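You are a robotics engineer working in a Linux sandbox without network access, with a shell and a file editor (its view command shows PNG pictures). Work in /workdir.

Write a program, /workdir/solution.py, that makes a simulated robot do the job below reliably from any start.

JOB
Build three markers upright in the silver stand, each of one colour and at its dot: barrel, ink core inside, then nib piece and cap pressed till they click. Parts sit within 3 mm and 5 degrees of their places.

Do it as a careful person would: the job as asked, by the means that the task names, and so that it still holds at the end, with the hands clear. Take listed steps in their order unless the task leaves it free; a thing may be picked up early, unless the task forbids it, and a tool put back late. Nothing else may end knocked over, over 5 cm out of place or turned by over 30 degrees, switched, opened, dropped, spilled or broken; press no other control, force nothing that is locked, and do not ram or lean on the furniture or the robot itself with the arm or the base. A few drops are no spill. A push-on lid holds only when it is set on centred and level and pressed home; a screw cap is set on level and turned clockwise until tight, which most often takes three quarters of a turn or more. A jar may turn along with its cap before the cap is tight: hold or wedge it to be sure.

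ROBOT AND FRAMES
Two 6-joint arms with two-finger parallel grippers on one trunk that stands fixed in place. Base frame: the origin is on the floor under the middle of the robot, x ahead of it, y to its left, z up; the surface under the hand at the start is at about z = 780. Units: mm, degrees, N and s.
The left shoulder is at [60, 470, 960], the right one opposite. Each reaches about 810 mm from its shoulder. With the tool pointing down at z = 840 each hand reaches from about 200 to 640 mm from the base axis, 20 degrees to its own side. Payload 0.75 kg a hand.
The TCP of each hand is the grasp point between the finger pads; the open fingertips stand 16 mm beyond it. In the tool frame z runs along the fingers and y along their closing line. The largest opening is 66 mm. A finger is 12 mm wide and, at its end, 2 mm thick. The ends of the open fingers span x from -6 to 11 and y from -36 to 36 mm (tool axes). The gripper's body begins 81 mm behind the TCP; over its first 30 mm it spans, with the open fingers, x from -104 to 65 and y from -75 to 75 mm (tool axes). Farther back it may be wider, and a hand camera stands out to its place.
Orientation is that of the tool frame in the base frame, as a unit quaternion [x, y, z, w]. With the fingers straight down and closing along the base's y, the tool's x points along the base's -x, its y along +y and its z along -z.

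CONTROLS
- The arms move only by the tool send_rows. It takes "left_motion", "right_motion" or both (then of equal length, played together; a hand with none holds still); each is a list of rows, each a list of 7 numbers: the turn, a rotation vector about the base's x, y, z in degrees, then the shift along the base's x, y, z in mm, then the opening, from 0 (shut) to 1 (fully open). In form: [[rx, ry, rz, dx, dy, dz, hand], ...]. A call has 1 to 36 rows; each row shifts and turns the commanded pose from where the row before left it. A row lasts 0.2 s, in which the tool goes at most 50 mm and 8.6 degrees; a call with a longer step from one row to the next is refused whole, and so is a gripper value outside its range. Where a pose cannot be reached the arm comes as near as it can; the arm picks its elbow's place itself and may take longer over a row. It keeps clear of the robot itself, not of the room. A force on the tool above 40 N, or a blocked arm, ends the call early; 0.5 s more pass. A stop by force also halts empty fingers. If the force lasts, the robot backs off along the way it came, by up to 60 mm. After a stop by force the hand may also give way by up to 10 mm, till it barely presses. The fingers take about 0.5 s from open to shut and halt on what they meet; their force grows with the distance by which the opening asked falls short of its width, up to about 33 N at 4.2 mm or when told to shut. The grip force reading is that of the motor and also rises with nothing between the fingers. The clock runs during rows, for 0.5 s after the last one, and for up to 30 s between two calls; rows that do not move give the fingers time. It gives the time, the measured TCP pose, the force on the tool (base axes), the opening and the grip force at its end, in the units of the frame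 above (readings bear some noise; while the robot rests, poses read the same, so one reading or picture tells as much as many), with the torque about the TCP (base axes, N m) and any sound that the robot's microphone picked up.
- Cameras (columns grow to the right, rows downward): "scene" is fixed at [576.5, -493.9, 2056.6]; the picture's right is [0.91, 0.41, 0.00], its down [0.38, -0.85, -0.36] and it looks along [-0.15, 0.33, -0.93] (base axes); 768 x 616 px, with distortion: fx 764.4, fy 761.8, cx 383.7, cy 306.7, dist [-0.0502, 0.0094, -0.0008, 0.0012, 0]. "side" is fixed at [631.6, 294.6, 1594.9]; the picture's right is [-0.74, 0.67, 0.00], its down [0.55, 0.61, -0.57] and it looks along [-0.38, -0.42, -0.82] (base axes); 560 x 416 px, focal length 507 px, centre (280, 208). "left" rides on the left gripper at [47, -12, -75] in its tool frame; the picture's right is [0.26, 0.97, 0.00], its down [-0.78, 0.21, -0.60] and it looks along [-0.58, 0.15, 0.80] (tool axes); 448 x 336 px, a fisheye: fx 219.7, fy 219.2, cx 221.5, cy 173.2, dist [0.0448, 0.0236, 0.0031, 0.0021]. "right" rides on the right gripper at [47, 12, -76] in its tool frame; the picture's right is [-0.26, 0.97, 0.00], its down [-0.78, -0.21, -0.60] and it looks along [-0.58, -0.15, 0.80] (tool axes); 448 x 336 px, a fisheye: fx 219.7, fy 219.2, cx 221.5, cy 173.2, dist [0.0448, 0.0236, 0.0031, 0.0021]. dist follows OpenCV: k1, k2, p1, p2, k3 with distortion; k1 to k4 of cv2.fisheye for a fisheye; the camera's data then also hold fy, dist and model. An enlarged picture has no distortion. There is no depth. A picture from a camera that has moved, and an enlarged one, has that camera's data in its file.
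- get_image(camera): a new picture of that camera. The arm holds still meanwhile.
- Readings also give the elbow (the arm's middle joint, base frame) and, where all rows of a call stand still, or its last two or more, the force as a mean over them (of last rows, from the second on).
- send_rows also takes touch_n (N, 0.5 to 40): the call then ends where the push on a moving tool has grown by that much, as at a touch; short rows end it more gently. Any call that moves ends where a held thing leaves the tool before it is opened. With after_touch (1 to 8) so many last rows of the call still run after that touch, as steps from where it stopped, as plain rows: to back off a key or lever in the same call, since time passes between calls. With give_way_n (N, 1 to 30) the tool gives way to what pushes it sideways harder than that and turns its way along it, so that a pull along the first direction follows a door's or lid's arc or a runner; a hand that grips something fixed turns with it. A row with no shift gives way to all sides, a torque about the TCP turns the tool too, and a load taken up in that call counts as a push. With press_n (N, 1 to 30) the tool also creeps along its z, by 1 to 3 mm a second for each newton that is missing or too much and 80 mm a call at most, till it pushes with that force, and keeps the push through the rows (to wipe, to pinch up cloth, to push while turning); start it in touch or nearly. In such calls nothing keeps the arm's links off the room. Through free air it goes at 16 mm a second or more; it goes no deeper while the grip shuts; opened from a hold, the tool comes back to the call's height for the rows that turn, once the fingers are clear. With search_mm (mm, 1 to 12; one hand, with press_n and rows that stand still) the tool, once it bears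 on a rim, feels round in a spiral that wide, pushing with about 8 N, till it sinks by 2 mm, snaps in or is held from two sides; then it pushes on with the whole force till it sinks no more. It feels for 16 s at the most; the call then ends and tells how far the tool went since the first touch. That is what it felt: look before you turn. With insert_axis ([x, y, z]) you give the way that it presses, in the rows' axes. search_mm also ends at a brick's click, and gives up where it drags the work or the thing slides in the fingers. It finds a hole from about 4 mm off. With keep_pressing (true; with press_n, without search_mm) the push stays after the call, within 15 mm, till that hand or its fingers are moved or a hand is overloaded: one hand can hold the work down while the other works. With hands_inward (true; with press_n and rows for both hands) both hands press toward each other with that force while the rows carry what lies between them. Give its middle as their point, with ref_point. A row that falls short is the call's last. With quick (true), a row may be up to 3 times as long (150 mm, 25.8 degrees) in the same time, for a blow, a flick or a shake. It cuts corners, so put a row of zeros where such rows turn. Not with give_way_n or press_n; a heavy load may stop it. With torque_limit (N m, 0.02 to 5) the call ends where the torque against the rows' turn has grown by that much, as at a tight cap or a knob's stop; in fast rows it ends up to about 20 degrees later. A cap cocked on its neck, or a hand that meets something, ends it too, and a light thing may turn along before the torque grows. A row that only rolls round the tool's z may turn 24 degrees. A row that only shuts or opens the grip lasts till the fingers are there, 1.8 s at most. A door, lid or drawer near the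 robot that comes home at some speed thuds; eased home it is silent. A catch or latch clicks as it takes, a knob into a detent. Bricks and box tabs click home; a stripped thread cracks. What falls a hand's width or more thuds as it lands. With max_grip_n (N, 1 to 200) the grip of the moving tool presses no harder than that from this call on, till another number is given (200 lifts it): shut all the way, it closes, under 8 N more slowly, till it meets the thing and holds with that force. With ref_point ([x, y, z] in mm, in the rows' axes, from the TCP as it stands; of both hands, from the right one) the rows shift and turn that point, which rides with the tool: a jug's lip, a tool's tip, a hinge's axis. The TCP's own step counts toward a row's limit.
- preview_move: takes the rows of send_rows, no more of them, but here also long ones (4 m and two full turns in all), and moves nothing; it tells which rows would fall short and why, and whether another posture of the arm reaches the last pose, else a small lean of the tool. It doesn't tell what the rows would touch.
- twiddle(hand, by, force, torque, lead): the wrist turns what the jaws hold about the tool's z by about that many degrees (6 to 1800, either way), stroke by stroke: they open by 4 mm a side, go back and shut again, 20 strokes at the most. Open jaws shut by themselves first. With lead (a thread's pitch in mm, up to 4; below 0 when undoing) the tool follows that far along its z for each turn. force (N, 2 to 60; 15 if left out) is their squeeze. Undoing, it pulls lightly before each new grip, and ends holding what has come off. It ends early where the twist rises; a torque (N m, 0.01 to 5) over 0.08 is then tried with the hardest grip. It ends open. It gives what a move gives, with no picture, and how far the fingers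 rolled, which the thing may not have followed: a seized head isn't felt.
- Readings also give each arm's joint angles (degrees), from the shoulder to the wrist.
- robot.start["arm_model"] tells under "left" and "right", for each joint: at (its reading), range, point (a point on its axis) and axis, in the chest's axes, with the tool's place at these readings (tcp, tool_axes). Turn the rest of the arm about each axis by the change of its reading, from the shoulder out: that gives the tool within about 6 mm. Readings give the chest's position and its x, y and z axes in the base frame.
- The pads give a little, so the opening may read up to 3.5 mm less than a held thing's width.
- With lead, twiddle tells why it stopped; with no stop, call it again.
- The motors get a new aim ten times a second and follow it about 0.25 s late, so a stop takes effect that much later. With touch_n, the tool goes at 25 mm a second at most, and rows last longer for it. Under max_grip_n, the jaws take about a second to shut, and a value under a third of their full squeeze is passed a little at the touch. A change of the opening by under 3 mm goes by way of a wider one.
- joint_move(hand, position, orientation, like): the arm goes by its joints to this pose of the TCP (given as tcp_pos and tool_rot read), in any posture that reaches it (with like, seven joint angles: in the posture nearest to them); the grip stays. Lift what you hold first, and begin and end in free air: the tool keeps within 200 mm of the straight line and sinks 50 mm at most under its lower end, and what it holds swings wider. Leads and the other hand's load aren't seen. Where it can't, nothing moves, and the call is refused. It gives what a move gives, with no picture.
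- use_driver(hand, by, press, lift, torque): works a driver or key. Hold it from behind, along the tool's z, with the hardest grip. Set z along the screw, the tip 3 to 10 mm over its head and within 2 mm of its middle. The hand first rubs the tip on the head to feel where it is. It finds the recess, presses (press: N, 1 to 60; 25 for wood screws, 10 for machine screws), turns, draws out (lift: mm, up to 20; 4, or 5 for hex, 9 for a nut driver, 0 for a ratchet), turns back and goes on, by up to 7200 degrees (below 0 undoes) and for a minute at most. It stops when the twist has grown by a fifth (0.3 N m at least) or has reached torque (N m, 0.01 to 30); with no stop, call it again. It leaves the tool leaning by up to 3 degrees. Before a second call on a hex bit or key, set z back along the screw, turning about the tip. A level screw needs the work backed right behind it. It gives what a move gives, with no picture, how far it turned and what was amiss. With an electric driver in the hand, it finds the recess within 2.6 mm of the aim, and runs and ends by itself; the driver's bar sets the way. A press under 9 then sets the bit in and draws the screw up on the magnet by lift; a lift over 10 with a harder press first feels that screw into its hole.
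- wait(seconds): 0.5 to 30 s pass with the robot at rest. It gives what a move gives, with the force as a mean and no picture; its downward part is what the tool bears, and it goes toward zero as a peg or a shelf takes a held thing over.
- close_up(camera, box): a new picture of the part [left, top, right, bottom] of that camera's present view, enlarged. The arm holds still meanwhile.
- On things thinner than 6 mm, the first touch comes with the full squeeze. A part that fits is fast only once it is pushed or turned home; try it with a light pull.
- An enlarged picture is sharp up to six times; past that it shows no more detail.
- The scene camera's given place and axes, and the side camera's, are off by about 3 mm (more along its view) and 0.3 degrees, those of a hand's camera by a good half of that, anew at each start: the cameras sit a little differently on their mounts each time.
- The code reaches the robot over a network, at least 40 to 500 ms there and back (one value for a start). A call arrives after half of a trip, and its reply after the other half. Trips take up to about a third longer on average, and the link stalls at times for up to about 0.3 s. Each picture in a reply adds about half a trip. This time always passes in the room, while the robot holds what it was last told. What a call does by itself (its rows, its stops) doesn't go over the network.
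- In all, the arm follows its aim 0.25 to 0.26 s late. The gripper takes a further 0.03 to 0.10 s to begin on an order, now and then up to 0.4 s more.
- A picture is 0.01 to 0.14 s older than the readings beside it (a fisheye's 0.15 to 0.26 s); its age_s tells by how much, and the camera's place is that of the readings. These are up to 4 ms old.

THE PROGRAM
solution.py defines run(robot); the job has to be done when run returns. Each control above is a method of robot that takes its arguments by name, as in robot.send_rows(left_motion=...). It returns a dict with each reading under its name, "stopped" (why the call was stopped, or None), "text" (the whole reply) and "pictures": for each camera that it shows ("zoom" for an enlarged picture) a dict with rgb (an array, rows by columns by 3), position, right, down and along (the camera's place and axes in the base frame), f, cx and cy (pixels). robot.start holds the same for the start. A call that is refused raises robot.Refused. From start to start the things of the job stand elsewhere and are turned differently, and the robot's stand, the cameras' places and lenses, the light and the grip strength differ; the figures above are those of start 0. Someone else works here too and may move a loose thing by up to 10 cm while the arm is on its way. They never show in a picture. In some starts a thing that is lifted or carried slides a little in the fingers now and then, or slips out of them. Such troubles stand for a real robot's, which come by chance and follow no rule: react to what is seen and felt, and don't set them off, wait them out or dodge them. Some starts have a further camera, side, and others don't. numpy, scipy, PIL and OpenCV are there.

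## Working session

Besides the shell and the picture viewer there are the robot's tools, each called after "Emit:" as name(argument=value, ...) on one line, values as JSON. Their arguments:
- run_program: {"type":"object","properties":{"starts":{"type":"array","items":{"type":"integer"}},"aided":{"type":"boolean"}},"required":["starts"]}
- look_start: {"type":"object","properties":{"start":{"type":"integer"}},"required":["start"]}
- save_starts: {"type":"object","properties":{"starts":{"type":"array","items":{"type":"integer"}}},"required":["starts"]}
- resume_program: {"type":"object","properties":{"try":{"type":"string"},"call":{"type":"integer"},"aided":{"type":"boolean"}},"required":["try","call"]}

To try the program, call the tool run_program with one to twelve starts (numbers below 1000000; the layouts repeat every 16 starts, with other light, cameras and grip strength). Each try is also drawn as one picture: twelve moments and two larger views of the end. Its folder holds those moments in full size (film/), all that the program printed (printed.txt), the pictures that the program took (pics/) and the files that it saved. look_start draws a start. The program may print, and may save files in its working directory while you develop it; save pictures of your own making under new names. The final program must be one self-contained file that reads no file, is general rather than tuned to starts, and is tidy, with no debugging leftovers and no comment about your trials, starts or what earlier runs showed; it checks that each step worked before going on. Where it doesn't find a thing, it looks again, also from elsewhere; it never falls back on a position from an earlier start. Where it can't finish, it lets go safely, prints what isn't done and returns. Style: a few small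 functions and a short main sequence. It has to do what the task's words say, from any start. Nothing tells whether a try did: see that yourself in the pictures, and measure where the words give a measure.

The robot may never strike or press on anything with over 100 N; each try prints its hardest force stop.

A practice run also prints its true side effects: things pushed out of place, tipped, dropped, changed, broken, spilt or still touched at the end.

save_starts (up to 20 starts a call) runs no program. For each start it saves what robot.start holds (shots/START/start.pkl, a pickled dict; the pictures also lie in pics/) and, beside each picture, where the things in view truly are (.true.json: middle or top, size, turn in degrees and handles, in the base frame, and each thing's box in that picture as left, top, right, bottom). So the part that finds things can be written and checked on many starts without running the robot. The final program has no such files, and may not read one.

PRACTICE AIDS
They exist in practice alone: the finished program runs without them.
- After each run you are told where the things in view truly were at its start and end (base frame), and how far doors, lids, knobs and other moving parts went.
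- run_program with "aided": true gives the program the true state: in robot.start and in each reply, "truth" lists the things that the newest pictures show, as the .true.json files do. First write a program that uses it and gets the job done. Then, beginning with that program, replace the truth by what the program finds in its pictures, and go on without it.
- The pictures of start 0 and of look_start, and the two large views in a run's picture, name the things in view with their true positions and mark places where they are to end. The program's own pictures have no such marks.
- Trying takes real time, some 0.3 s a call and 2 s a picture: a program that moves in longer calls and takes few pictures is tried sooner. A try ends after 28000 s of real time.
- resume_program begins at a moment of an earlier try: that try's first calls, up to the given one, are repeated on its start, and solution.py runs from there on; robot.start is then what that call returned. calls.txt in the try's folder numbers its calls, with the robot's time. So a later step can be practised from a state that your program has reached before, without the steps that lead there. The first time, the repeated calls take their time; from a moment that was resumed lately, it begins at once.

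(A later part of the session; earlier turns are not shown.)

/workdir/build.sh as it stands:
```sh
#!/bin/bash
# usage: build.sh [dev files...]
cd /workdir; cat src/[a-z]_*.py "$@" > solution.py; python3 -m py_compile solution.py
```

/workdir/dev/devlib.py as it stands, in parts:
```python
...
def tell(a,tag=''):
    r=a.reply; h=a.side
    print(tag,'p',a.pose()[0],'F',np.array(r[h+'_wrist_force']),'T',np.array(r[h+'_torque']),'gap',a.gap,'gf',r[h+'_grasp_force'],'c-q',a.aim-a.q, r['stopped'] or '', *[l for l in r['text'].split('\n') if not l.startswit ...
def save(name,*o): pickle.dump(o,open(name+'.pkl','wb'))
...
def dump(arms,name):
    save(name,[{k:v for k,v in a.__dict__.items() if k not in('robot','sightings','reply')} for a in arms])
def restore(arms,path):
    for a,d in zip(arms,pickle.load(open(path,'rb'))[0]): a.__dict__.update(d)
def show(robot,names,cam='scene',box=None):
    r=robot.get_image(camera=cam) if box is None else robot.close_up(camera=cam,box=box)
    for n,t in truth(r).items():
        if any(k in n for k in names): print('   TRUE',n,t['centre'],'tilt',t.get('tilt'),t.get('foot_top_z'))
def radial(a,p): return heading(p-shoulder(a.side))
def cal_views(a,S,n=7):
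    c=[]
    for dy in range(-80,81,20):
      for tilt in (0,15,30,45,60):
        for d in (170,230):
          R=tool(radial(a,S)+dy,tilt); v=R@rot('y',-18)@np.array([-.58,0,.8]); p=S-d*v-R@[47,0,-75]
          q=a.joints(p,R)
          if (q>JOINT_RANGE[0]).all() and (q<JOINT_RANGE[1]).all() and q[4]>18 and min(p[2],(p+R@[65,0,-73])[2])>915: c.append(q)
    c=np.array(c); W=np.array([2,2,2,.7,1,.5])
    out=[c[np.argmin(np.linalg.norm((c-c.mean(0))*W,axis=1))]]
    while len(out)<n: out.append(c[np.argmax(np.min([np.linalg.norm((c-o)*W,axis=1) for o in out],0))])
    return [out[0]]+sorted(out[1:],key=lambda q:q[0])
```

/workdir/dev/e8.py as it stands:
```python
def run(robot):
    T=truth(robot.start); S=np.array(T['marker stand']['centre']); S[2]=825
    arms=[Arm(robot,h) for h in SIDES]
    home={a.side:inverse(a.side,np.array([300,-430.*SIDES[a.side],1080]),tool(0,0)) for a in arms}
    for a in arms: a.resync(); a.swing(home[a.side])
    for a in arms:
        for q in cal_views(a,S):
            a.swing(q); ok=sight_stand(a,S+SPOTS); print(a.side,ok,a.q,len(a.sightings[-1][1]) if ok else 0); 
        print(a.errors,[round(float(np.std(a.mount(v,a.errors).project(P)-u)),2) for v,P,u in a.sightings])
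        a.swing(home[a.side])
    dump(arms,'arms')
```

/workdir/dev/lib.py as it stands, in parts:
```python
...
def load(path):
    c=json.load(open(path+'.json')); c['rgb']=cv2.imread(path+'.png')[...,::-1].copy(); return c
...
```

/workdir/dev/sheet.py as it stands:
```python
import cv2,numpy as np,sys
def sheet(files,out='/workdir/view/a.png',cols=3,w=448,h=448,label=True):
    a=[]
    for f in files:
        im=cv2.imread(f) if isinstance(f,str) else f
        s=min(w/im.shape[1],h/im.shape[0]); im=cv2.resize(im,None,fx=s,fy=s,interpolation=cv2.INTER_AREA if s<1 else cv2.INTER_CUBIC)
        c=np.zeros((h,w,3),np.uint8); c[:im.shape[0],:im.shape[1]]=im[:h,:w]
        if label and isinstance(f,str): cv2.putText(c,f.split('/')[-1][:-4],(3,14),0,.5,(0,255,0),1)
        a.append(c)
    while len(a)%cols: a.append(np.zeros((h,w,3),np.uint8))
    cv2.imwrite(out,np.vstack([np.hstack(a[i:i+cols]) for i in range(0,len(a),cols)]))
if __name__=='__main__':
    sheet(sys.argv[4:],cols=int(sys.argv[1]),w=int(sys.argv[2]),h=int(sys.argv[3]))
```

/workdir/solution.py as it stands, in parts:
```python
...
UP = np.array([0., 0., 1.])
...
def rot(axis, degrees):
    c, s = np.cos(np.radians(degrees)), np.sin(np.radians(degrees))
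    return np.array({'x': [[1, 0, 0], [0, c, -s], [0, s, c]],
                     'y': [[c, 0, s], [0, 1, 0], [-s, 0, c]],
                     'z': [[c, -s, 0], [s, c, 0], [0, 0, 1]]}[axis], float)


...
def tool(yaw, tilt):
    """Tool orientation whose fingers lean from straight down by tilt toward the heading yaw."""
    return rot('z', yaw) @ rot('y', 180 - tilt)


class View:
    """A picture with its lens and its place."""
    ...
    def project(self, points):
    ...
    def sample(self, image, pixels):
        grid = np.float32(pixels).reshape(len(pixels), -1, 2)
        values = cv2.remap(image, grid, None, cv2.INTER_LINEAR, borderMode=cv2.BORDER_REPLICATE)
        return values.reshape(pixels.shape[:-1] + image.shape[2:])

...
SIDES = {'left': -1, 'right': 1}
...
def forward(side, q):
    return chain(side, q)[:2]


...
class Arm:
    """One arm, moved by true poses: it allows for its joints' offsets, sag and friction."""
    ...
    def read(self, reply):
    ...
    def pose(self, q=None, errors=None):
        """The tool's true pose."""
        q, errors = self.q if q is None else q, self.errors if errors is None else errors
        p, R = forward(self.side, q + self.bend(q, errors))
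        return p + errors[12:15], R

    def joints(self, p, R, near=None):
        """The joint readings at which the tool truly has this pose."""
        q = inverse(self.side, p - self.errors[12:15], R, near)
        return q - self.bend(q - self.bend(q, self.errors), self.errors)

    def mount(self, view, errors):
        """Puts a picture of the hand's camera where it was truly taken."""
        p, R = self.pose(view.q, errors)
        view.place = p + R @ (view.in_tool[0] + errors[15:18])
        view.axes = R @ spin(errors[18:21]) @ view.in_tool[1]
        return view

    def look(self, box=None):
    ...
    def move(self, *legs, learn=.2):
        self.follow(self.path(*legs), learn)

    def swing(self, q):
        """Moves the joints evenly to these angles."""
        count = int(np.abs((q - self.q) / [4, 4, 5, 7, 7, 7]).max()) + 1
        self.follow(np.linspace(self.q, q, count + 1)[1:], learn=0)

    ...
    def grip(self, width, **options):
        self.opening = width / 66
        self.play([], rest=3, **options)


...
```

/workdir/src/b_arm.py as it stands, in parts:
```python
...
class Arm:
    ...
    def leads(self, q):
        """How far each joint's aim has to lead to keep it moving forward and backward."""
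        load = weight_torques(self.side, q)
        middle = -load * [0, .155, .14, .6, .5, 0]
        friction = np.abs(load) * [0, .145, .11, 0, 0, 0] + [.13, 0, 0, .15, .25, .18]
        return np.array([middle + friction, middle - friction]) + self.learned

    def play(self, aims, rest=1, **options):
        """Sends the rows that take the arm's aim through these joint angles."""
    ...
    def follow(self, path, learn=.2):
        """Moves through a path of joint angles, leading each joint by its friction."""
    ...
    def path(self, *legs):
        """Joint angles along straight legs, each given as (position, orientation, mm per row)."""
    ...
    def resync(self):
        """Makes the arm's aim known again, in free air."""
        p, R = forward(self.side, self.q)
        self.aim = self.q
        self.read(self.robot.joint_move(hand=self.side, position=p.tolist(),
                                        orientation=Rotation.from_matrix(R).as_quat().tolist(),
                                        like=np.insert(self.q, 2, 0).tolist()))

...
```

```bash
cd /workdir; python3 - <<'E'
s=open('dev/devlib.py').read()
s=s.replace("for d in (170,230):","for off in (-10,10,25):").replace("v=R@rot('y',-18)@np.array([-.58,0,.8]); p=S-d*v-R@[47,0,-75]","v=R@rot('y',off)@np.array([-.58,0,.8]); p=S-R@[47,0,-75]; p=p+v*(max(925,925-(R@[65,0,-73])[2])-p[2])/v[2]")
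s=s.replace("and min(p[2],(p+R@[65,0,-73])[2])>915","and v[2]<-.55")
open('dev/devlib.py','w').write(s)
E
./build.sh dev/devlib.py dev/e8.py; python3 - <<'E'
from solution import *
import pickle
s=pickle.load(open('shots/14/start.pkl','rb'))
class R: start=s
for h in SIDES:
  for S in ([465,0,825.],[515,-50,825.],[365,-50,825.]):
    a=Arm(R,h); print(h,S)
    for q in cal_views(a,np.array(S)): print(q,forward(h,q)[0])
  break
E
```

```text
left [465, 0, 825.0]
[49.25 30.36 73.3   0.   61.35  0.  ] [416.54  56.24 925.  ]
[ 27.51  43.9   59.33  46.45  74.89 -93.74] [494.98  85.87 925.  ]
[ 37.42  49.14  38.28   0.    92.58 -71.83] [509.13 126.37 925.  ]
[ 38.08  19.16 102.52  52.2   27.6  -71.96] [432.77  85.06 925.  ]
[ 60.42  19.16 102.52 -52.2   27.6   71.96] [385.64  44.44 925.  ]
[61.08 49.14 38.28 -0.   92.58 71.83] [333.5  -24.97 925.  ]
[ 70.99  43.9   59.33 -46.45  74.89  93.74] [375.64 -16.97 925.  ]
left [515, -50, 825.0]
[48.81 43.33 54.21 -0.   52.46  0.  ] [485.69 -16.5  925.  ]
[ 32.59  41.86  63.1   45.3   55.78 -76.2 ] [513.12  40.94 925.  ]
[ 39.28  30.82  82.95  41.12  32.01 -58.35] [482.13  34.81 925.  ]
[ 44.51  52.93  32.36   6.19  81.04 -24.53] [488.17  19.22 925.  ]
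[48.81 27.19 89.21  0.   18.6  -0.  ] [455.11  18.45 925.  ]
[ 58.35  30.82  82.95 -41.12  32.01  58.35] [435.31  -6.16 925.  ]
[ 65.04  41.86  63.1  -45.3   55.78  76.2 ] [425.12 -36.06 925.  ]
left [365, -50, 825.0]
[59.61 40.38 55.74 -0.   68.88 -0.  ] [358.34 -38.65 925.  ]
[ 37.16  40.13  66.27  47.07  73.21 -96.63] [409.94  29.08 925.  ]
[ 47.94  16.43 106.85  54.9   26.98 -75.31] [348.59  39.46 925.  ]
[ 57.16  53.25  30.44   0.    96.31 -42.45] [371.36 -12.4  925.  ]
[59.61 24.66 86.8   0.   38.53 -0.  ] [342.48 -11.61 925.  ]
[ 71.28  16.43 106.85 -54.9   26.98  75.31] [294.92   7.99 925.  ]
[ 82.06  40.13  66.27 -47.07  73.21  96.63] [274.05 -50.62 925.  ]
```

Emit:
run_program(starts=[14], aided=true)

```text
start 14: the program ran to its end; ended at 78 s after 34 calls; force stops 0; side effects: none; picture: runs/012_start14/film.png
truly, at the start (base frame, mm): red marker barrel middle [505.0, 170.0, 841.0], turned -90.0 degrees; red ink core middle [505.0, -222.0, 830.0], turned -90.0 degrees; purple marker barrel middle [505.0, 222.0, 841.0], turned -90.0 degrees; purple ink core middle [505.0, -118.0, 830.0], turned -90.0 degrees; blue marker barrel middle [505.0, 118.0, 841.0], turned -90.0 degrees; blue ink core middle [505.0, -170.0, 830.0], turned -90.0 degrees; red nib piece middle [375.0, 273.0, 798.0], turned 95.0 degrees; red marker cap middle [401.0, -57.0, 808.0], turned -42.0 degrees; purple nib piece middle [412.0, 63.0, 809.0], turned 11.0 degrees; purple marker cap middle [341.0, -139.0, 798.0], turned 33.0 degrees; blue nib piece middle [446.0, 160.0, 809.0], turned -58.0 degrees; blue marker cap middle [432.0, -205.0, 808.0], turned -148.0 degrees; marker stand middle [465.0, 0.0, 808.0], turned -90.0 degrees; marker parts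 board middle [450.0, 0.0, 796.0], turned -90.0 degrees; dark green fine tip cap middle [659.0, 222.0, 787.0], turned 54.0 degrees; light green marker middle [676.0, -96.0, 790.0], turned 157.0 degrees
truly, at the end (base frame, mm): red marker barrel middle [505.0, 170.0, 841.0], turned -90.0 degrees; red ink core middle [505.0, -222.0, 830.0], turned -90.0 degrees; purple marker barrel middle [505.0, 222.0, 841.0], turned -90.0 degrees; purple ink core middle [505.0, -118.0, 830.0], turned -90.0 degrees; blue marker barrel middle [505.0, 118.0, 841.0], turned -90.0 degrees; blue ink core middle [505.0, -170.0, 830.0], turned -90.0 degrees; red nib piece middle [375.0, 273.0, 798.0], turned 95.0 degrees; red marker cap middle [401.0, -57.0, 808.0], turned -42.0 degrees; purple nib piece middle [412.0, 63.0, 809.0], turned 11.0 degrees; purple marker cap middle [341.0, -139.0, 798.0], turned 33.0 degrees; blue nib piece middle [446.0, 160.0, 809.0], turned -58.0 degrees; blue marker cap middle [432.0, -205.0, 808.0], turned -148.0 degrees; spray button middle [630.0, 575.0, 892.0], slid to -0.0 (shut 0.0, open 6.0); stamp scrubber middle [625.0, 440.0, 786.0], turned -88.0 degrees; stamp cleaner spray middle [630.0, 575.0, 830.0], turned -90.0 degrees
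truly, parts that move: spray button slides from 0 (shut) to 6 (open) mm: -0 at the start, -0 to -0 on the way, -0 at the end
left True [49.17 30.6  73.25  0.   60.97 -0.09] 6
left True [ 27.5   44.01  59.31  46.39  74.62 -93.58] 5
left True [ 37.31  50.25  36.61   0.2   93.29 -71.8 ] 6
left True [ 38.07  19.49 102.17  52.22  27.76 -71.87] 6
left True [ 60.3   19.23 102.57 -52.3   27.19  72.  ] 6
left True [61.01 49.6  37.81 -0.22 92.69 71.8 ] 6
left True [ 70.98  43.85  59.26 -46.23  74.85  93.91] 6
[-0.01 -0.39 -0.55  0.    0.01 -2.76 -0.    0.01  0.16 -0.05 -0.16  0.    0.27  0.55 -2.07 -2.64  0.9   0.21 -0.05 -0.09  0.01] [0.11, 0.08, 0.08, 0.13, 0.07, 0.09, 0.07]
right True [49.19 31.08 71.91 -0.09 61.99 -0.18] 6
right True [ 27.63  44.09  59.18  46.33  74.71 -93.92] 6
right True [ 37.27  50.05  36.7    0.12  93.43 -71.98] 6
right True [ 38.01  19.38 102.58  52.81  27.67 -72.39] 6
right True [ 60.4   18.99 102.03 -52.09  27.14  72.02] 6
right True [61.08 49.18 38.47 -0.04 92.37 71.89] 6
right True [ 70.94  43.87  59.29 -46.32  74.68  93.48] 6
[-0.31  0.51  0.38  1.43 -0.7   1.7  -0.   -0.01 -0.17 -0.16  0.25 -0.   -2.45 -2.31  1.07 -0.87 -1.24 -1.76  0.15 -0.15  0.02] [0.16, 0.13, 0.12, 0.17, 0.16, 0.13, 0.18]
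```

```bash
cd /workdir
cat >> dev/devlib.py <<'E'
PAD=np.array([3.5,0,8.])
def zoom(a,P,size,name=None):
    """close-up round point P, size mm wide"""
    v=a.ref; v.q=a.q; a.mount(v,a.errors); c=v.project(np.array(P,float)); h=max(37,size/2*220/np.linalg.norm(P-v.place))
    box=np.clip([c[0]-h,c[1]-h,c[0]+h,c[1]+h],0,[448,336,448,336])
    w=a.look(box)
    if name: save(name,w,a.pose())
    return w
def watch(b,P,tilt=45,d=200):
    R=tool(radial(b,P),tilt); v=R@rot('y',-20)@np.array([-.58,0,.8]); p=P-d*v-R@[47,0,-75]
    b.swing(b.joints(p,R)); tell(b,'watch')
def servo(a,p,R,n=5,tol=.4):
    for i in range(n):
        e=a.pose()[0]-p
        if np.hypot(*e[:2])<tol and abs(e[2])<1.5: break
        a.move((p,R,3),learn=.3)
    print('  servo',i,a.pose()[0]-p)
E
cat > dev/e9.py <<'E'
def run(robot):
    arms=L,Rr=[Arm(robot,h) for h in SIDES]; restore(arms,'/workdir/runs/012_start14/arms.pkl')
    for a in arms: a.ref=a.look()
    a=L; tilt=30
    P=np.array([505,118,868.]); H=np.array([473,-55,868+34+8.])
    R=tool(radial(a,P),tilt); p=P-R@PAD
    a.opening=.5; a.swing(a.joints(p-60*R[:,2]+20*UP,R)); a.move((p-40*R[:,2],R,8)); 
    zoom(a,P,90,'v0')
    a.move((p,R,6)); servo(a,p,R); zoom(a,P,90,'v1')
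    a.grip(0); tell(a,'grip'); zoom(a,P,90,'v2')
    a.move((p+35*UP,R,5),(p+65*UP,R,10)); tell(a,'lift')
    R2=tool(radial(a,H),tilt); p2=H-R2@PAD
    a.move((p2+25*UP,R2,30),(p2,R2,5)); servo(a,p2,R2)
    zoom(a,H-60*UP,110,'v3'); v=a.look(); save('v4',v,a.pose())
    watch(Rr,np.array([473,-55,870.]),30,230); zoom(Rr,np.array([473,-55,870.]),130,'v5'); show(robot,['blue marker b'],'right')
    dump(arms,'arms')
E
./build.sh dev/devlib.py dev/e9.py
```

```text
(no output)
```

Emit:
resume_program(try="012_start14", call=34, aided=true)

```text
start 14: the program crashed; ended at 83 s after 5 calls; force stops 0; side effects: none; picture: runs/013_start14/film.png
truly, at the start (base frame, mm): red marker barrel middle [505.0, 170.0, 841.0], turned -90.0 degrees; red ink core middle [505.0, -222.0, 830.0], turned -90.0 degrees; purple marker barrel middle [505.0, 222.0, 841.0], turned -90.0 degrees; purple ink core middle [505.0, -118.0, 830.0], turned -90.0 degrees; blue marker barrel middle [505.0, 118.0, 841.0], turned -90.0 degrees; blue ink core middle [505.0, -170.0, 830.0], turned -90.0 degrees; red nib piece middle [375.0, 273.0, 798.0], turned 95.0 degrees; red marker cap middle [401.0, -57.0, 808.0], turned -42.0 degrees; purple nib piece middle [412.0, 63.0, 809.0], turned 11.0 degrees; purple marker cap middle [341.0, -139.0, 798.0], turned 33.0 degrees; blue nib piece middle [446.0, 160.0, 809.0], turned -58.0 degrees; blue marker cap middle [432.0, -205.0, 808.0], turned -148.0 degrees; marker stand middle [465.0, 0.0, 808.0], turned -90.0 degrees; marker parts board middle [450.0, 0.0, 796.0], turned -90.0 degrees; dark green fine tip cap middle [659.0, 222.0, 787.0], turned 54.0 degrees; light green marker middle [676.0, -96.0, 790.0],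 turned 157.0 degrees
truly, at the end (base frame, mm): red marker barrel middle [505.0, 170.0, 841.0], turned -90.0 degrees; red ink core middle [505.0, -222.0, 830.0], turned -90.0 degrees; purple marker barrel middle [505.0, 222.0, 841.0], turned -90.0 degrees; purple ink core middle [505.0, -118.0, 830.0], turned -90.0 degrees; blue marker barrel middle [505.0, 118.0, 841.0], turned -90.0 degrees; blue ink core middle [505.0, -170.0, 830.0], turned -90.0 degrees; red nib piece middle [375.0, 273.0, 798.0], turned 95.0 degrees; red marker cap middle [401.0, -57.0, 808.0], turned -42.0 degrees; purple nib piece middle [412.0, 63.0, 809.0], turned 11.0 degrees; purple marker cap middle [341.0, -139.0, 798.0], turned 33.0 degrees; blue nib piece middle [446.0, 160.0, 809.0], turned -58.0 degrees; blue marker cap middle [432.0, -205.0, 808.0], turned -148.0 degrees; marker stand middle [465.0, 0.0, 808.0], turned -90.0 degrees; marker parts board middle [450.0, 0.0, 796.0], turned -90.0 degrees; dark green fine tip cap middle [659.0, 222.0, 787.0], turned 54.0 degrees; turtle card strip middle [692.0, 25.0, 784.0]
truly, parts that move: spray button slides from 0 (shut) to 6 (open) mm: -0 at the start, -0 to -0 on the way, -0 at the end
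Traceback (most recent call last):
  File "solution.py", line 398, in run
    zoom(a,P,90,'v0')
    ~~~~^^^^^^^^^^^^^
  File "solution.py", line 380, in zoom
    if name: save(name,w,a.pose())
             ~~~~^^^^^^^^^^^^^^^^^
  File "solution.py", line 351, in save
    def save(name,*o): pickle.dump(o,open(name+'.pkl','wb'))
                       ~~~~~~~~~~~^^^^^^^^^^^^^^^^^^^^^^^^^^
_pickle.PicklingError: Can't pickle <class '<run_path>.View'>: import of module '<run_path>' failed
```

```bash
cd /workdir; sed -i "s/^def save(name,\*o): .*/def save(name,*o): pickle.dump([x.__dict__ if isinstance(x,View) else x for x in o],open(name+'.pkl','wb'))\ndef loadview(path):\n    o=pickle.load(open(path,'rb')); v=View.__new__(View); v.__dict__.update(o[0]); return v,*o[1:]/" dev/devlib.py; ./build.sh dev/devlib.py dev/e9.py
```

```text
(no output)
```

Emit:
resume_program(try="012_start14", call=34, aided=true)

```text
start 14: the program crashed; ended at 110 s after 25 calls; force stops 0; side effects: refill blue barrel is still touched; picture: runs/014_start14/film.png
truly, at the start (base frame, mm): red marker barrel middle [505.0, 170.0, 841.0], turned -90.0 degrees; red ink core middle [505.0, -222.0, 830.0], turned -90.0 degrees; purple marker barrel middle [505.0, 222.0, 841.0], turned -90.0 degrees; purple ink core middle [505.0, -118.0, 830.0], turned -90.0 degrees; blue marker barrel middle [505.0, 118.0, 841.0], turned -90.0 degrees; blue ink core middle [505.0, -170.0, 830.0], turned -90.0 degrees; red nib piece middle [375.0, 273.0, 798.0], turned 95.0 degrees; red marker cap middle [401.0, -57.0, 808.0], turned -42.0 degrees; purple nib piece middle [412.0, 63.0, 809.0], turned 11.0 degrees; purple marker cap middle [341.0, -139.0, 798.0], turned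 33.0 degrees; blue nib piece middle [446.0, 160.0, 809.0], turned -58.0 degrees; blue marker cap middle [432.0, -205.0, 808.0], turned -148.0 degrees; marker stand middle [465.0, 0.0, 808.0], turned -90.0 degrees; marker parts board middle [450.0, 0.0, 796.0], turned -90.0 degrees; dark green fine tip cap middle [659.0, 222.0, 787.0], turned 54.0 degrees; light green marker middle [676.0, -96.0, 790.0], turned 157.0 degrees
truly, at the end (base frame, mm): red marker barrel middle [505.0, 170.0, 841.0], turned -90.0 degrees; red ink core middle [505.0, -222.0, 830.0], turned -90.0 degrees; purple marker barrel middle [505.0, 222.0, 841.0], turned -90.0 degrees; purple ink core middle [505.0, -118.0, 830.0], turned -90.0 degrees; blue marker barrel middle [472.0, -54.0, 883.0], turned -104.0 degrees; blue ink core middle [505.0, -170.0, 830.0], turned -90.0 degrees; red nib piece middle [375.0, 273.0, 798.0], turned 95.0 degrees; red marker cap middle [401.0, -57.0, 808.0], turned -42.0 degrees; purple nib piece middle [412.0, 63.0, 809.0], turned 11.0 degrees; purple marker cap middle [341.0, -139.0, 798.0], turned 33.0 degrees; blue nib piece middle [446.0, 160.0, 809.0], turned -58.0 degrees; blue marker cap middle [432.0, -205.0, 808.0], turned -148.0 degrees; marker stand middle [465.0, 0.0, 808.0], turned -90.0 degrees; marker parts board middle [450.0, 0.0, 796.0], turned -90.0 degrees; light green marker middle [676.0, -96.0, 790.0], turned 157.0 degrees; grid paper pad middle [696.0, -8.0, 782.0], turned -92.0 degrees
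truly, parts that move: spray button slides from 0 (shut) to 6 (open) mm: -0 at the start, -0 to -0 on the way, -0 at the end
  servo 4 [ 1.2  -1.22  1.17]
grip p [505.32 117.49 878.26] F [ 1.2 -1.   0.9] T [-0.11 -0.14 -0.03] gap 12.0 gf 33.3 c-q [-0.16 -2.51  0.09  0.19 -0.35 -0.23] 
lift p [505.72 118.57 940.37] F [-0.5 -0.3 -3.8] T [-0.12 -0.07 -0.03] gap 12.0 gf 33.0 c-q [-0.06 -2.6  -1.14  0.25  0.63 -0.4 ] 
  servo 4 [-0.09 -0.17 -0.35]
watch p [ 368.99 -159.38  845.42] F [0.4 0.1 2.1] T [-0.09  0.12 -0.02] gap 66.0 gf 0.0 c-q [ 0.12 -0.07  0.04 -0.17 -0.39  0.13] 
   TRUE blue marker barrel [472.0, -54.0, 883.0] tilt 1 [833.0, 933.0]
Traceback (most recent call last):
  File "solution.py", line 408, in run
    dump(arms,'arms')
    ~~~~^^^^^^^^^^^^^
  File "solution.py", line 356, in dump
    save(name,[{k:v for k,v in a.__dict__.items() if k not in('robot','sightings','reply')} for a in arms])
    ~~~~^^^^^^^^^^^^^^^^^^^^^^^^^^^^^^^^^^^^^^^^^^^^^^^^^^^^^^^^^^^^^^^^^^^^^^^^^^^^^^^^^^^^^^^^^^^^^^^^^^^
  File "solution.py", line 351, in save
    def save(name,*o): pickle.dump([x.__dict__ if isinstance(x,View) else x for x in o],open(name+'.pkl','wb'))
                       ~~~~~~~~~~~^^^^^^^^^^^^^^^^^^^^^^^^^^^^^^^^^^^^^^^^^^^^^^^^^^^^^^^^^^^^^^^^^^^^^^^^^^^^^
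_pickle.PicklingError: Can't pickle <class '<run_path>.View'>: import of module '<run_path>' failed
```

```bash
cd /workdir; sed -i "s/not in('robot','sightings','reply')/not in('robot','sightings','reply','ref')/" dev/devlib.py; python3 dev/sheet.py 3 448 448 $(ls runs/014_start14/pics/*.png | grep -v 000_ | tail -7| head -6); cat runs/014_start14/calls.txt | tail -28
```

```text
32 72.0 s send_rows
33 72.2 s get_image
34 76.4 s send_rows
35 76.6 s get_image
36 76.8 s get_image
37 80.2 s send_rows
38 82.3 s send_rows
39 82.5 s close_up
40 85.1 s send_rows
41 86.3 s send_rows
42 87.6 s send_rows
43 88.7 s send_rows
44 90.0 s send_rows
45 91.1 s send_rows
46 91.2 s close_up
47 92.8 s send_rows
48 93.0 s close_up
49 96.4 s send_rows
50 100.3 s send_rows
51 101.8 s send_rows
52 102.9 s send_rows
53 104.0 s send_rows
54 105.0 s send_rows
55 105.2 s close_up
56 105.5 s get_image
57 109.1 s send_rows
58 109.2 s close_up
59 109.5 s get_image
```

View /workdir/view/a.png

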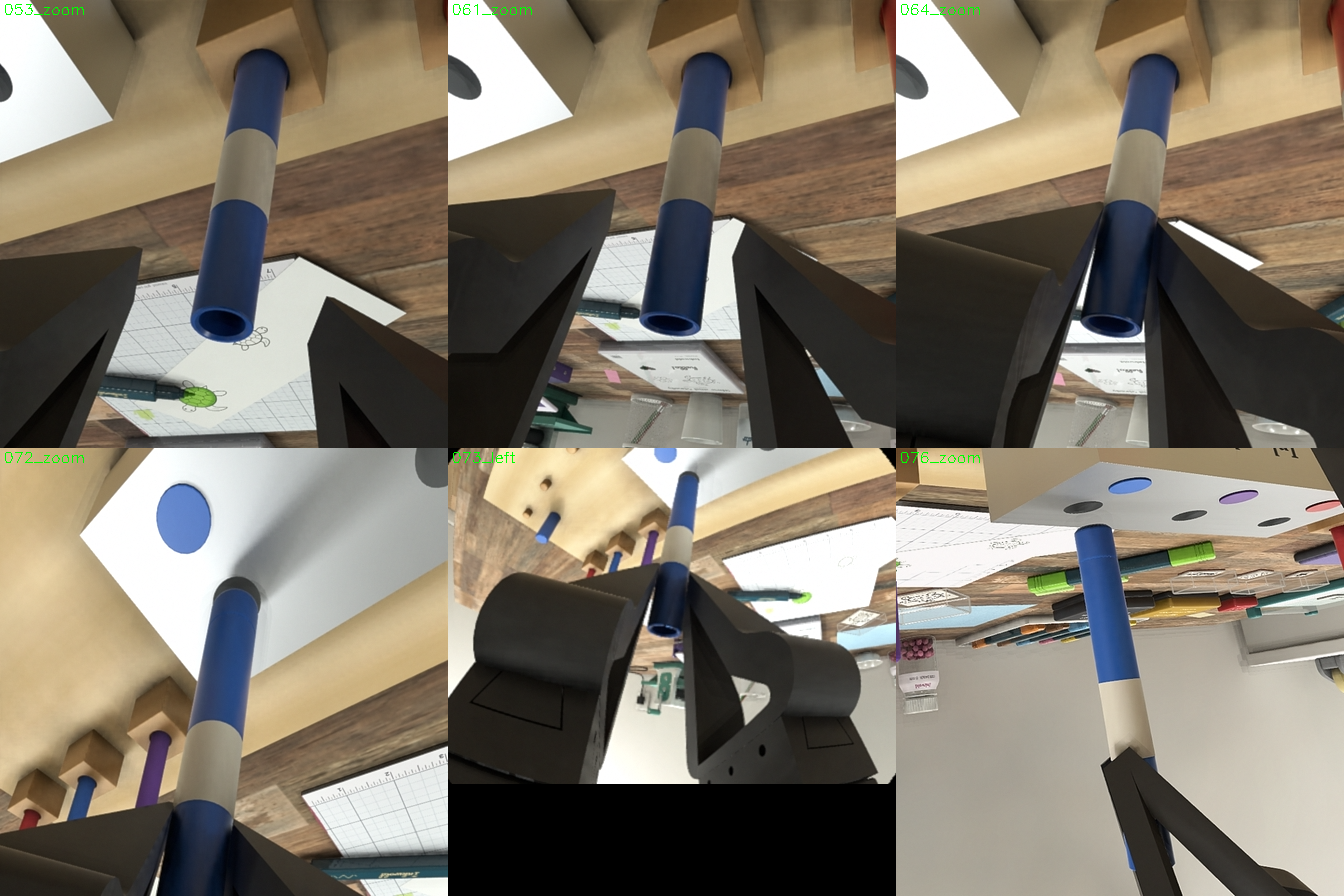

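```bash
cd /workdir; python3 - <<'E'
s=open('src/b_arm.py').read()
s=s.replace("""        p, R = forward(self.side, self.q)
        self.aim = self.q
        self.read(self.robot.joint_move""","""        self.aim = self.q + self.leads(self.q).mean(0)
        p, R = forward(self.side, self.aim)
        self.read(self.robot.joint_move""")
open('src/b_arm.py','w').write(s)
E
cat > dev/e10.py <<'E'
def run(robot):
    arms=L,Rr=[Arm(robot,h) for h in SIDES]; restore(arms,'/workdir/runs/012_start14/arms.pkl')
    for a in arms: a.read(robot.start)
    a=L; a.opening=0; a.resync(); tell(a,'resync')
    H=np.array([474,-55.5,868+34.]); R=tool(radial(a,H),30); p=H-R@PAD; A=rot('z',radial(a,H))
    for off in ([0,0],[1.5,0],[-1.5,0],[0,1.5],[2.5,0]):
        t=p+A@[*off,0]
        a.move((t+15*UP,R,5),(t+4*UP,R,3)); servo(a,t+4*UP,R)
        a.follow(a.path((t-10*UP,R,1.5)),learn=0); tell(a,f'plain {off}'); print('   d',A.T@(a.pose()[0]-p))
    for off in ([3,0],[0,3],[-3,0]):
        t=p+A@[*off,0]
        a.move((t+15*UP,R,5),(t+2*UP,R,3)); servo(a,t+2*UP,R)
        t0=a.reply['t']
        a.play([],rest=5,press_n=8,search_mm=6,insert_axis=[0,0,-1]); tell(a,f'search {off}'); print('   d',A.T@(a.pose()[0]-p),a.reply['t']-t0)
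        show(robot,['blue marker b'],'right')
        a.play([],rest=3); tell(a,'rest')
        a.play([a.aim+a.joints(a.pose()[0]+45*UP,R)-a.q]); tell(a,'up')
        a.resync()
E
./build.sh dev/devlib.py dev/e10.py
```

```text
(no output)
```

Emit:
resume_program(try="014_start14", call=59, aided=true)

```text
start 14: the program ran to its end; ended at 261 s after 63 calls; force stops 0; side effects: refill blue barrel is still touched; picture: runs/015_start14/film.png
truly, at the start (base frame, mm): red marker barrel middle [505.0, 170.0, 841.0], turned -90.0 degrees; red ink core middle [505.0, -222.0, 830.0], turned -90.0 degrees; purple marker barrel middle [505.0, 222.0, 841.0], turned -90.0 degrees; purple ink core middle [505.0, -118.0, 830.0], turned -90.0 degrees; blue marker barrel middle [505.0, 118.0, 841.0], turned -90.0 degrees; blue ink core middle [505.0, -170.0, 830.0], turned -90.0 degrees; red nib piece middle [375.0, 273.0, 798.0], turned 95.0 degrees; red marker cap middle [401.0, -57.0, 808.0], turned -42.0 degrees; purple nib piece middle [412.0, 63.0, 809.0], turned 11.0 degrees; purple marker cap middle [341.0, -139.0, 798.0], turned 33.0 degrees; blue nib piece middle [446.0, 160.0, 809.0], turned -58.0 degrees; blue marker cap middle [432.0, -205.0, 808.0], turned -148.0 degrees; marker stand middle [465.0, 0.0, 808.0], turned -90.0 degrees; marker parts board middle [450.0, 0.0, 796.0], turned -90.0 degrees; dark green fine tip cap middle [659.0, 222.0, 787.0], turned 54.0 degrees; light green marker middle [676.0, -96.0, 790.0], turned 157.0 degrees
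truly, at the end (base frame, mm): red marker barrel middle [505.0, 170.0, 841.0], turned -90.0 degrees; red ink core middle [505.0, -222.0, 830.0], turned -90.0 degrees; purple marker barrel middle [505.0, 222.0, 841.0], turned -90.0 degrees; purple ink core middle [505.0, -118.0, 830.0], turned -90.0 degrees; blue marker barrel middle [421.0, -37.0, 849.0], turned -144.0 degrees; blue ink core middle [505.0, -170.0, 830.0], turned -90.0 degrees; red nib piece middle [375.0, 273.0, 798.0], turned 95.0 degrees; red marker cap middle [401.0, -57.0, 808.0], turned -42.0 degrees; purple nib piece middle [412.0, 63.0, 809.0], turned 11.0 degrees; purple marker cap middle [341.0, -139.0, 798.0], turned 33.0 degrees; blue nib piece middle [446.0, 160.0, 809.0], turned -58.0 degrees; blue marker cap middle [432.0, -205.0, 808.0], turned -148.0 degrees; marker stand middle [465.0, 0.0, 808.0], turned -90.0 degrees; marker parts board middle [450.0, 0.0, 796.0], turned -90.0 degrees; light green marker middle [676.0, -96.0, 790.0], turned 157.0 degrees; grid paper pad middle [696.0, -8.0, 782.0], turned -92.0 degrees
truly, parts that move: spray button slides from 0 (shut) to 6 (open) mm: -0 at the start, -0 to -0 on the way, -0 at the end
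2  -0.03] gap 12.0 gf 32.9 c-q [0.08 0.35 0.16 0.08 0.06 0.03] 
   d [4.29 0.03 0.27]
  servo 4 [ 1.37  1.19 -3.44]
plain [-1.5, 0] p [475.74 -55.56 910.44] F [ 3.6 -3.6 11.5] T [0.28 0.14 0.03] gap 12.0 gf 32.9 c-q [ 0.16 -0.08  0.79  0.2  -0.25  0.35] 
   d [ 2.09  1.32 -0.24]
  servo 4 [ 0.54 -0.82  3.05]
plain [0, 1.5] p [477.   -57.12 910.05] F [ 5.4 -6.2 10.4] T [0.21 0.12 0.03] gap 12.0 gf 32.3 c-q [ 0.15 -0.09  0.29 -0.19  0.31  0.37] 
   d [ 4.1   1.36 -0.62]
  servo 4 [ 0.09  0.36 -0.74]
plain [2.5, 0] p [477.44 -58.26 909.65] F [ 6.1 -8.7 13.5] T [ 0.19  0.16 -0.01] gap 11.9 gf 33.3 c-q [0.17 0.07 0.18 0.1  0.23 0.36] 
   d [ 5.27  1.   -1.03]
  servo 3 [ 0.17 -0.04  0.16]
search [3, 0] p [471.64 -56.47 907.15] F [ 1.5 -1.6  8.7] T [-0.17 -0.24 -0.01] gap 11.7 gf 32.7 c-q [-0.13  2.71 -8.98  0.19  7.22 -0.13]  the left tool went since the first touch: [-5.6, 2.9, -2.0]
   d [ 0.27 -2.45 -3.52] 17.700000000000017
   TRUE blue marker barrel [468.0, -52.0, 874.0] tilt 16 [824.0, 925.0]
rest p [471.44 -56.06 907.15] F [ 1.  -2.1  8. ] T [-0.13 -0.16  0.02] gap 11.7 gf 33.1 c-q [-0.11  2.73 -8.96  0.16  7.04 -0.17] 
up p [462.89 -46.01 926.71] F [-4.6  6.1 -2.9] T [-0.1  -0.11  0.03] gap 11.8 gf 32.9 c-q [ -0.11   4.59 -16.41  -0.03   9.69   0.1 ] 
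  servo 4 [-0.42 -0.19 -0.74]
search [0, 3] p [485.13 -52.49 843.77] F [ 1.5 -0.8  7.7] T [0.29 0.2  0.01] gap 11.7 gf 32.6 c-q [ 0.73 -4.49 -7.02  0.   10.97 -0.98]  the left tool went since the first touch: [6.8, 3.8, -63.0]
   d [  5.49  10.61 -66.9 ] 21.30000000000001
   TRUE blue marker barrel [469.0, -35.0, 835.0] tilt 85 [822.0, 849.0]
rest p [485.14 -52.59 843.68] F [0.2 0.1 8.9] T [0.22 0.11 0.01] gap 11.7 gf 32.8 c-q [ 0.73 -4.51 -7.02  0.01 11.   -0.98] 
up p [477.59 -40.73 854.33] F [ 4.8 -8.7 -1.9] T [-0.13 -0.12  0.  ] gap 11.7 gf 32.4 c-q [  0.79  -4.19 -13.37   0.31  14.26  -0.97] 
  servo 4 [0.26 0.27 0.05]
search [-3, 0] p [458.83 -62.53 843.6 ] F [10.1 -8.3  8. ] T [0.09 0.08 0.04] gap 11.7 gf 33.4 c-q [ -1.98  -2.74 -10.87   2.65  13.68  -4.24]  the left tool went since the first touch: [-15.1, -8.2, 0.0]
   d [ -2.9  -16.27 -67.08] 19.099999999999966
   TRUE blue marker barrel [443.0, -45.0, 835.0] tilt 85 [822.0, 849.0]
rest p [458.62 -62.51 843.61] F [ 8.5 -6.4  7.9] T [0.06 0.03 0.02] gap 11.7 gf 32.8 c-q [ -2.    -2.68 -10.99   2.65  13.77  -4.24] 
up p [435.48 -55.04 852.82] F [-0.4  0.2 -3.8] T [-0.11 -0.06  0.  ] gap 11.7 gf 32.9 c-q [ -3.03  -2.06 -17.96   1.74  16.34  -3.62]
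```

```bash
cd /workdir; head -12 runs/015_start14/printed.txt | cut -c1-220
```

```text
resync p [472.7  -55.09 920.54] F [ 4.5 -4.8  0.8] T [0.15 0.09 0.02] gap 12.0 gf 32.9 c-q [-0.01 -1.59 -0.63 -0.11  0.11 -0.02] 
  servo 3 [ 0.04  0.38 -0.25]
plain [0, 0] p [473.58 -54.71 896.16] F [-1.7  2.8  0.9] T [ 0.16  0.05 -0.01] gap 12.0 gf 32.8 c-q [-0.19 -0.7   0.11  0.46 -0.43 -0.44] 
   d [  0.09   0.16 -14.52]
  servo 3 [ 0.22 -0.23  1.06]
plain [1.5, 0] p [476.08 -58.08 910.95] F [ 0.9 -0.4 11.3] T [ 0.23  0.2  -0.03] gap 12.0 gf 32.9 c-q [0.08 0.35 0.16 0.08 0.06 0.03] 
   d [4.29 0.03 0.27]
  servo 4 [ 1.37  1.19 -3.44]
plain [-1.5, 0] p [475.74 -55.56 910.44] F [ 3.6 -3.6 11.5] T [0.28 0.14 0.03] gap 12.0 gf 32.9 c-q [ 0.16 -0.08  0.79  0.2  -0.25  0.35] 
   d [ 2.09  1.32 -0.24]
  servo 4 [ 0.54 -0.82  3.05]
plain [0, 1.5] p [477.   -57.12 910.05] F [ 5.4 -6.2 10.4] T [0.21 0.12 0.03] gap 12.0 gf 32.3 c-q [ 0.15 -0.09  0.29 -0.19  0.31  0.37] 
```

```bash
cd /workdir
cat > dev/col.py <<'E'
import sys,pickle,glob,json; sys.path.insert(0,'/workdir')
from solution import *
import collections
D=collections.defaultdict(list)
for d in sorted(glob.glob('/workdir/shots/*')):
    s=pickle.load(open(d+'/start.pkl','rb'))
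    for cam,p in s['pictures'].items():
        v=View(p); T=json.load(open(glob.glob(f'{d}/pics/*{cam}.true.json')[0]))['things']
        if cam in('left','right'): continue
        for t in T:
            n=t['name']
            if n.split()[0] in('red','blue','purple') and ('marker cap' in n or 'barrel' in n) and 'box' in t:
                P=np.array(t['centre'])+([0,0,35] if 'barrel' in n else [0,0,5])
                D[n.split()[0]].append(v.sample(v.rgb,v.project(P[None]))[0])
for k,x in D.items():
    x=np.array(x,float)+6; u=np.log(x[:,0]/x[:,1]); w=np.log(x[:,2]/x[:,1])
    print(k,len(x),'u',np.percentile(u,[5,10,25,50,75,95]),'v',np.percentile(w,[5,10,25,50,75,95]),'G',np.percentile(x[:,1],[5,50,95]))
E
python3 dev/col.py; python3 - <<'E'
import cv2,numpy as np,glob
fs=sorted(glob.glob('/workdir/runs/007_start11/pics/*zoom.png'))[:5]+sorted(glob.glob('/workdir/runs/014_start14/pics/*zoom.png'))+sorted(glob.glob('/workdir/runs/004_start0/pics/*zoom.png'))+sorted(glob.glob('/workdir/runs/005*/pics/*zoom.png'))
H=np.zeros((400,400))
for f in fs:
    x=cv2.GaussianBlur(cv2.imread(f),(0,0),1)[...,::-1].reshape(-1,3)+6.
    u=np.log(x[:,0]/x[:,1]); w=np.log(x[:,2]/x[:,1])
    H+=np.histogram2d(-w,u,400,[[-2,2],[-2,2]])[0]
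im=cv2.applyColorMap(np.uint8(np.clip(np.log1p(H)*30,0,255)),cv2.COLORMAP_JET); im=cv2.resize(im,(800,800),interpolation=0)
for k in range(0,800,100): im[k]=255; im[:,k]=255
cv2.imwrite('/workdir/view/a.png',im)
E
```

```text
red 94 u [0.49 0.55 0.73 0.92 1.07 1.17] v [-0.28 -0.26 -0.21 -0.15 -0.07  0.03] G [ 44.   71.  122.4]
purple 95 u [0.21 0.26 0.31 0.37 0.42 0.48] v [0.07 0.16 0.37 0.5  0.61 0.67] G [ 51.   82.  117.3]
blue 95 u [-0.51 -0.44 -0.39 -0.3  -0.16  0.05] v [0.1  0.19 0.35 0.43 0.48 0.57] G [ 58.7 105.  160.9]
```

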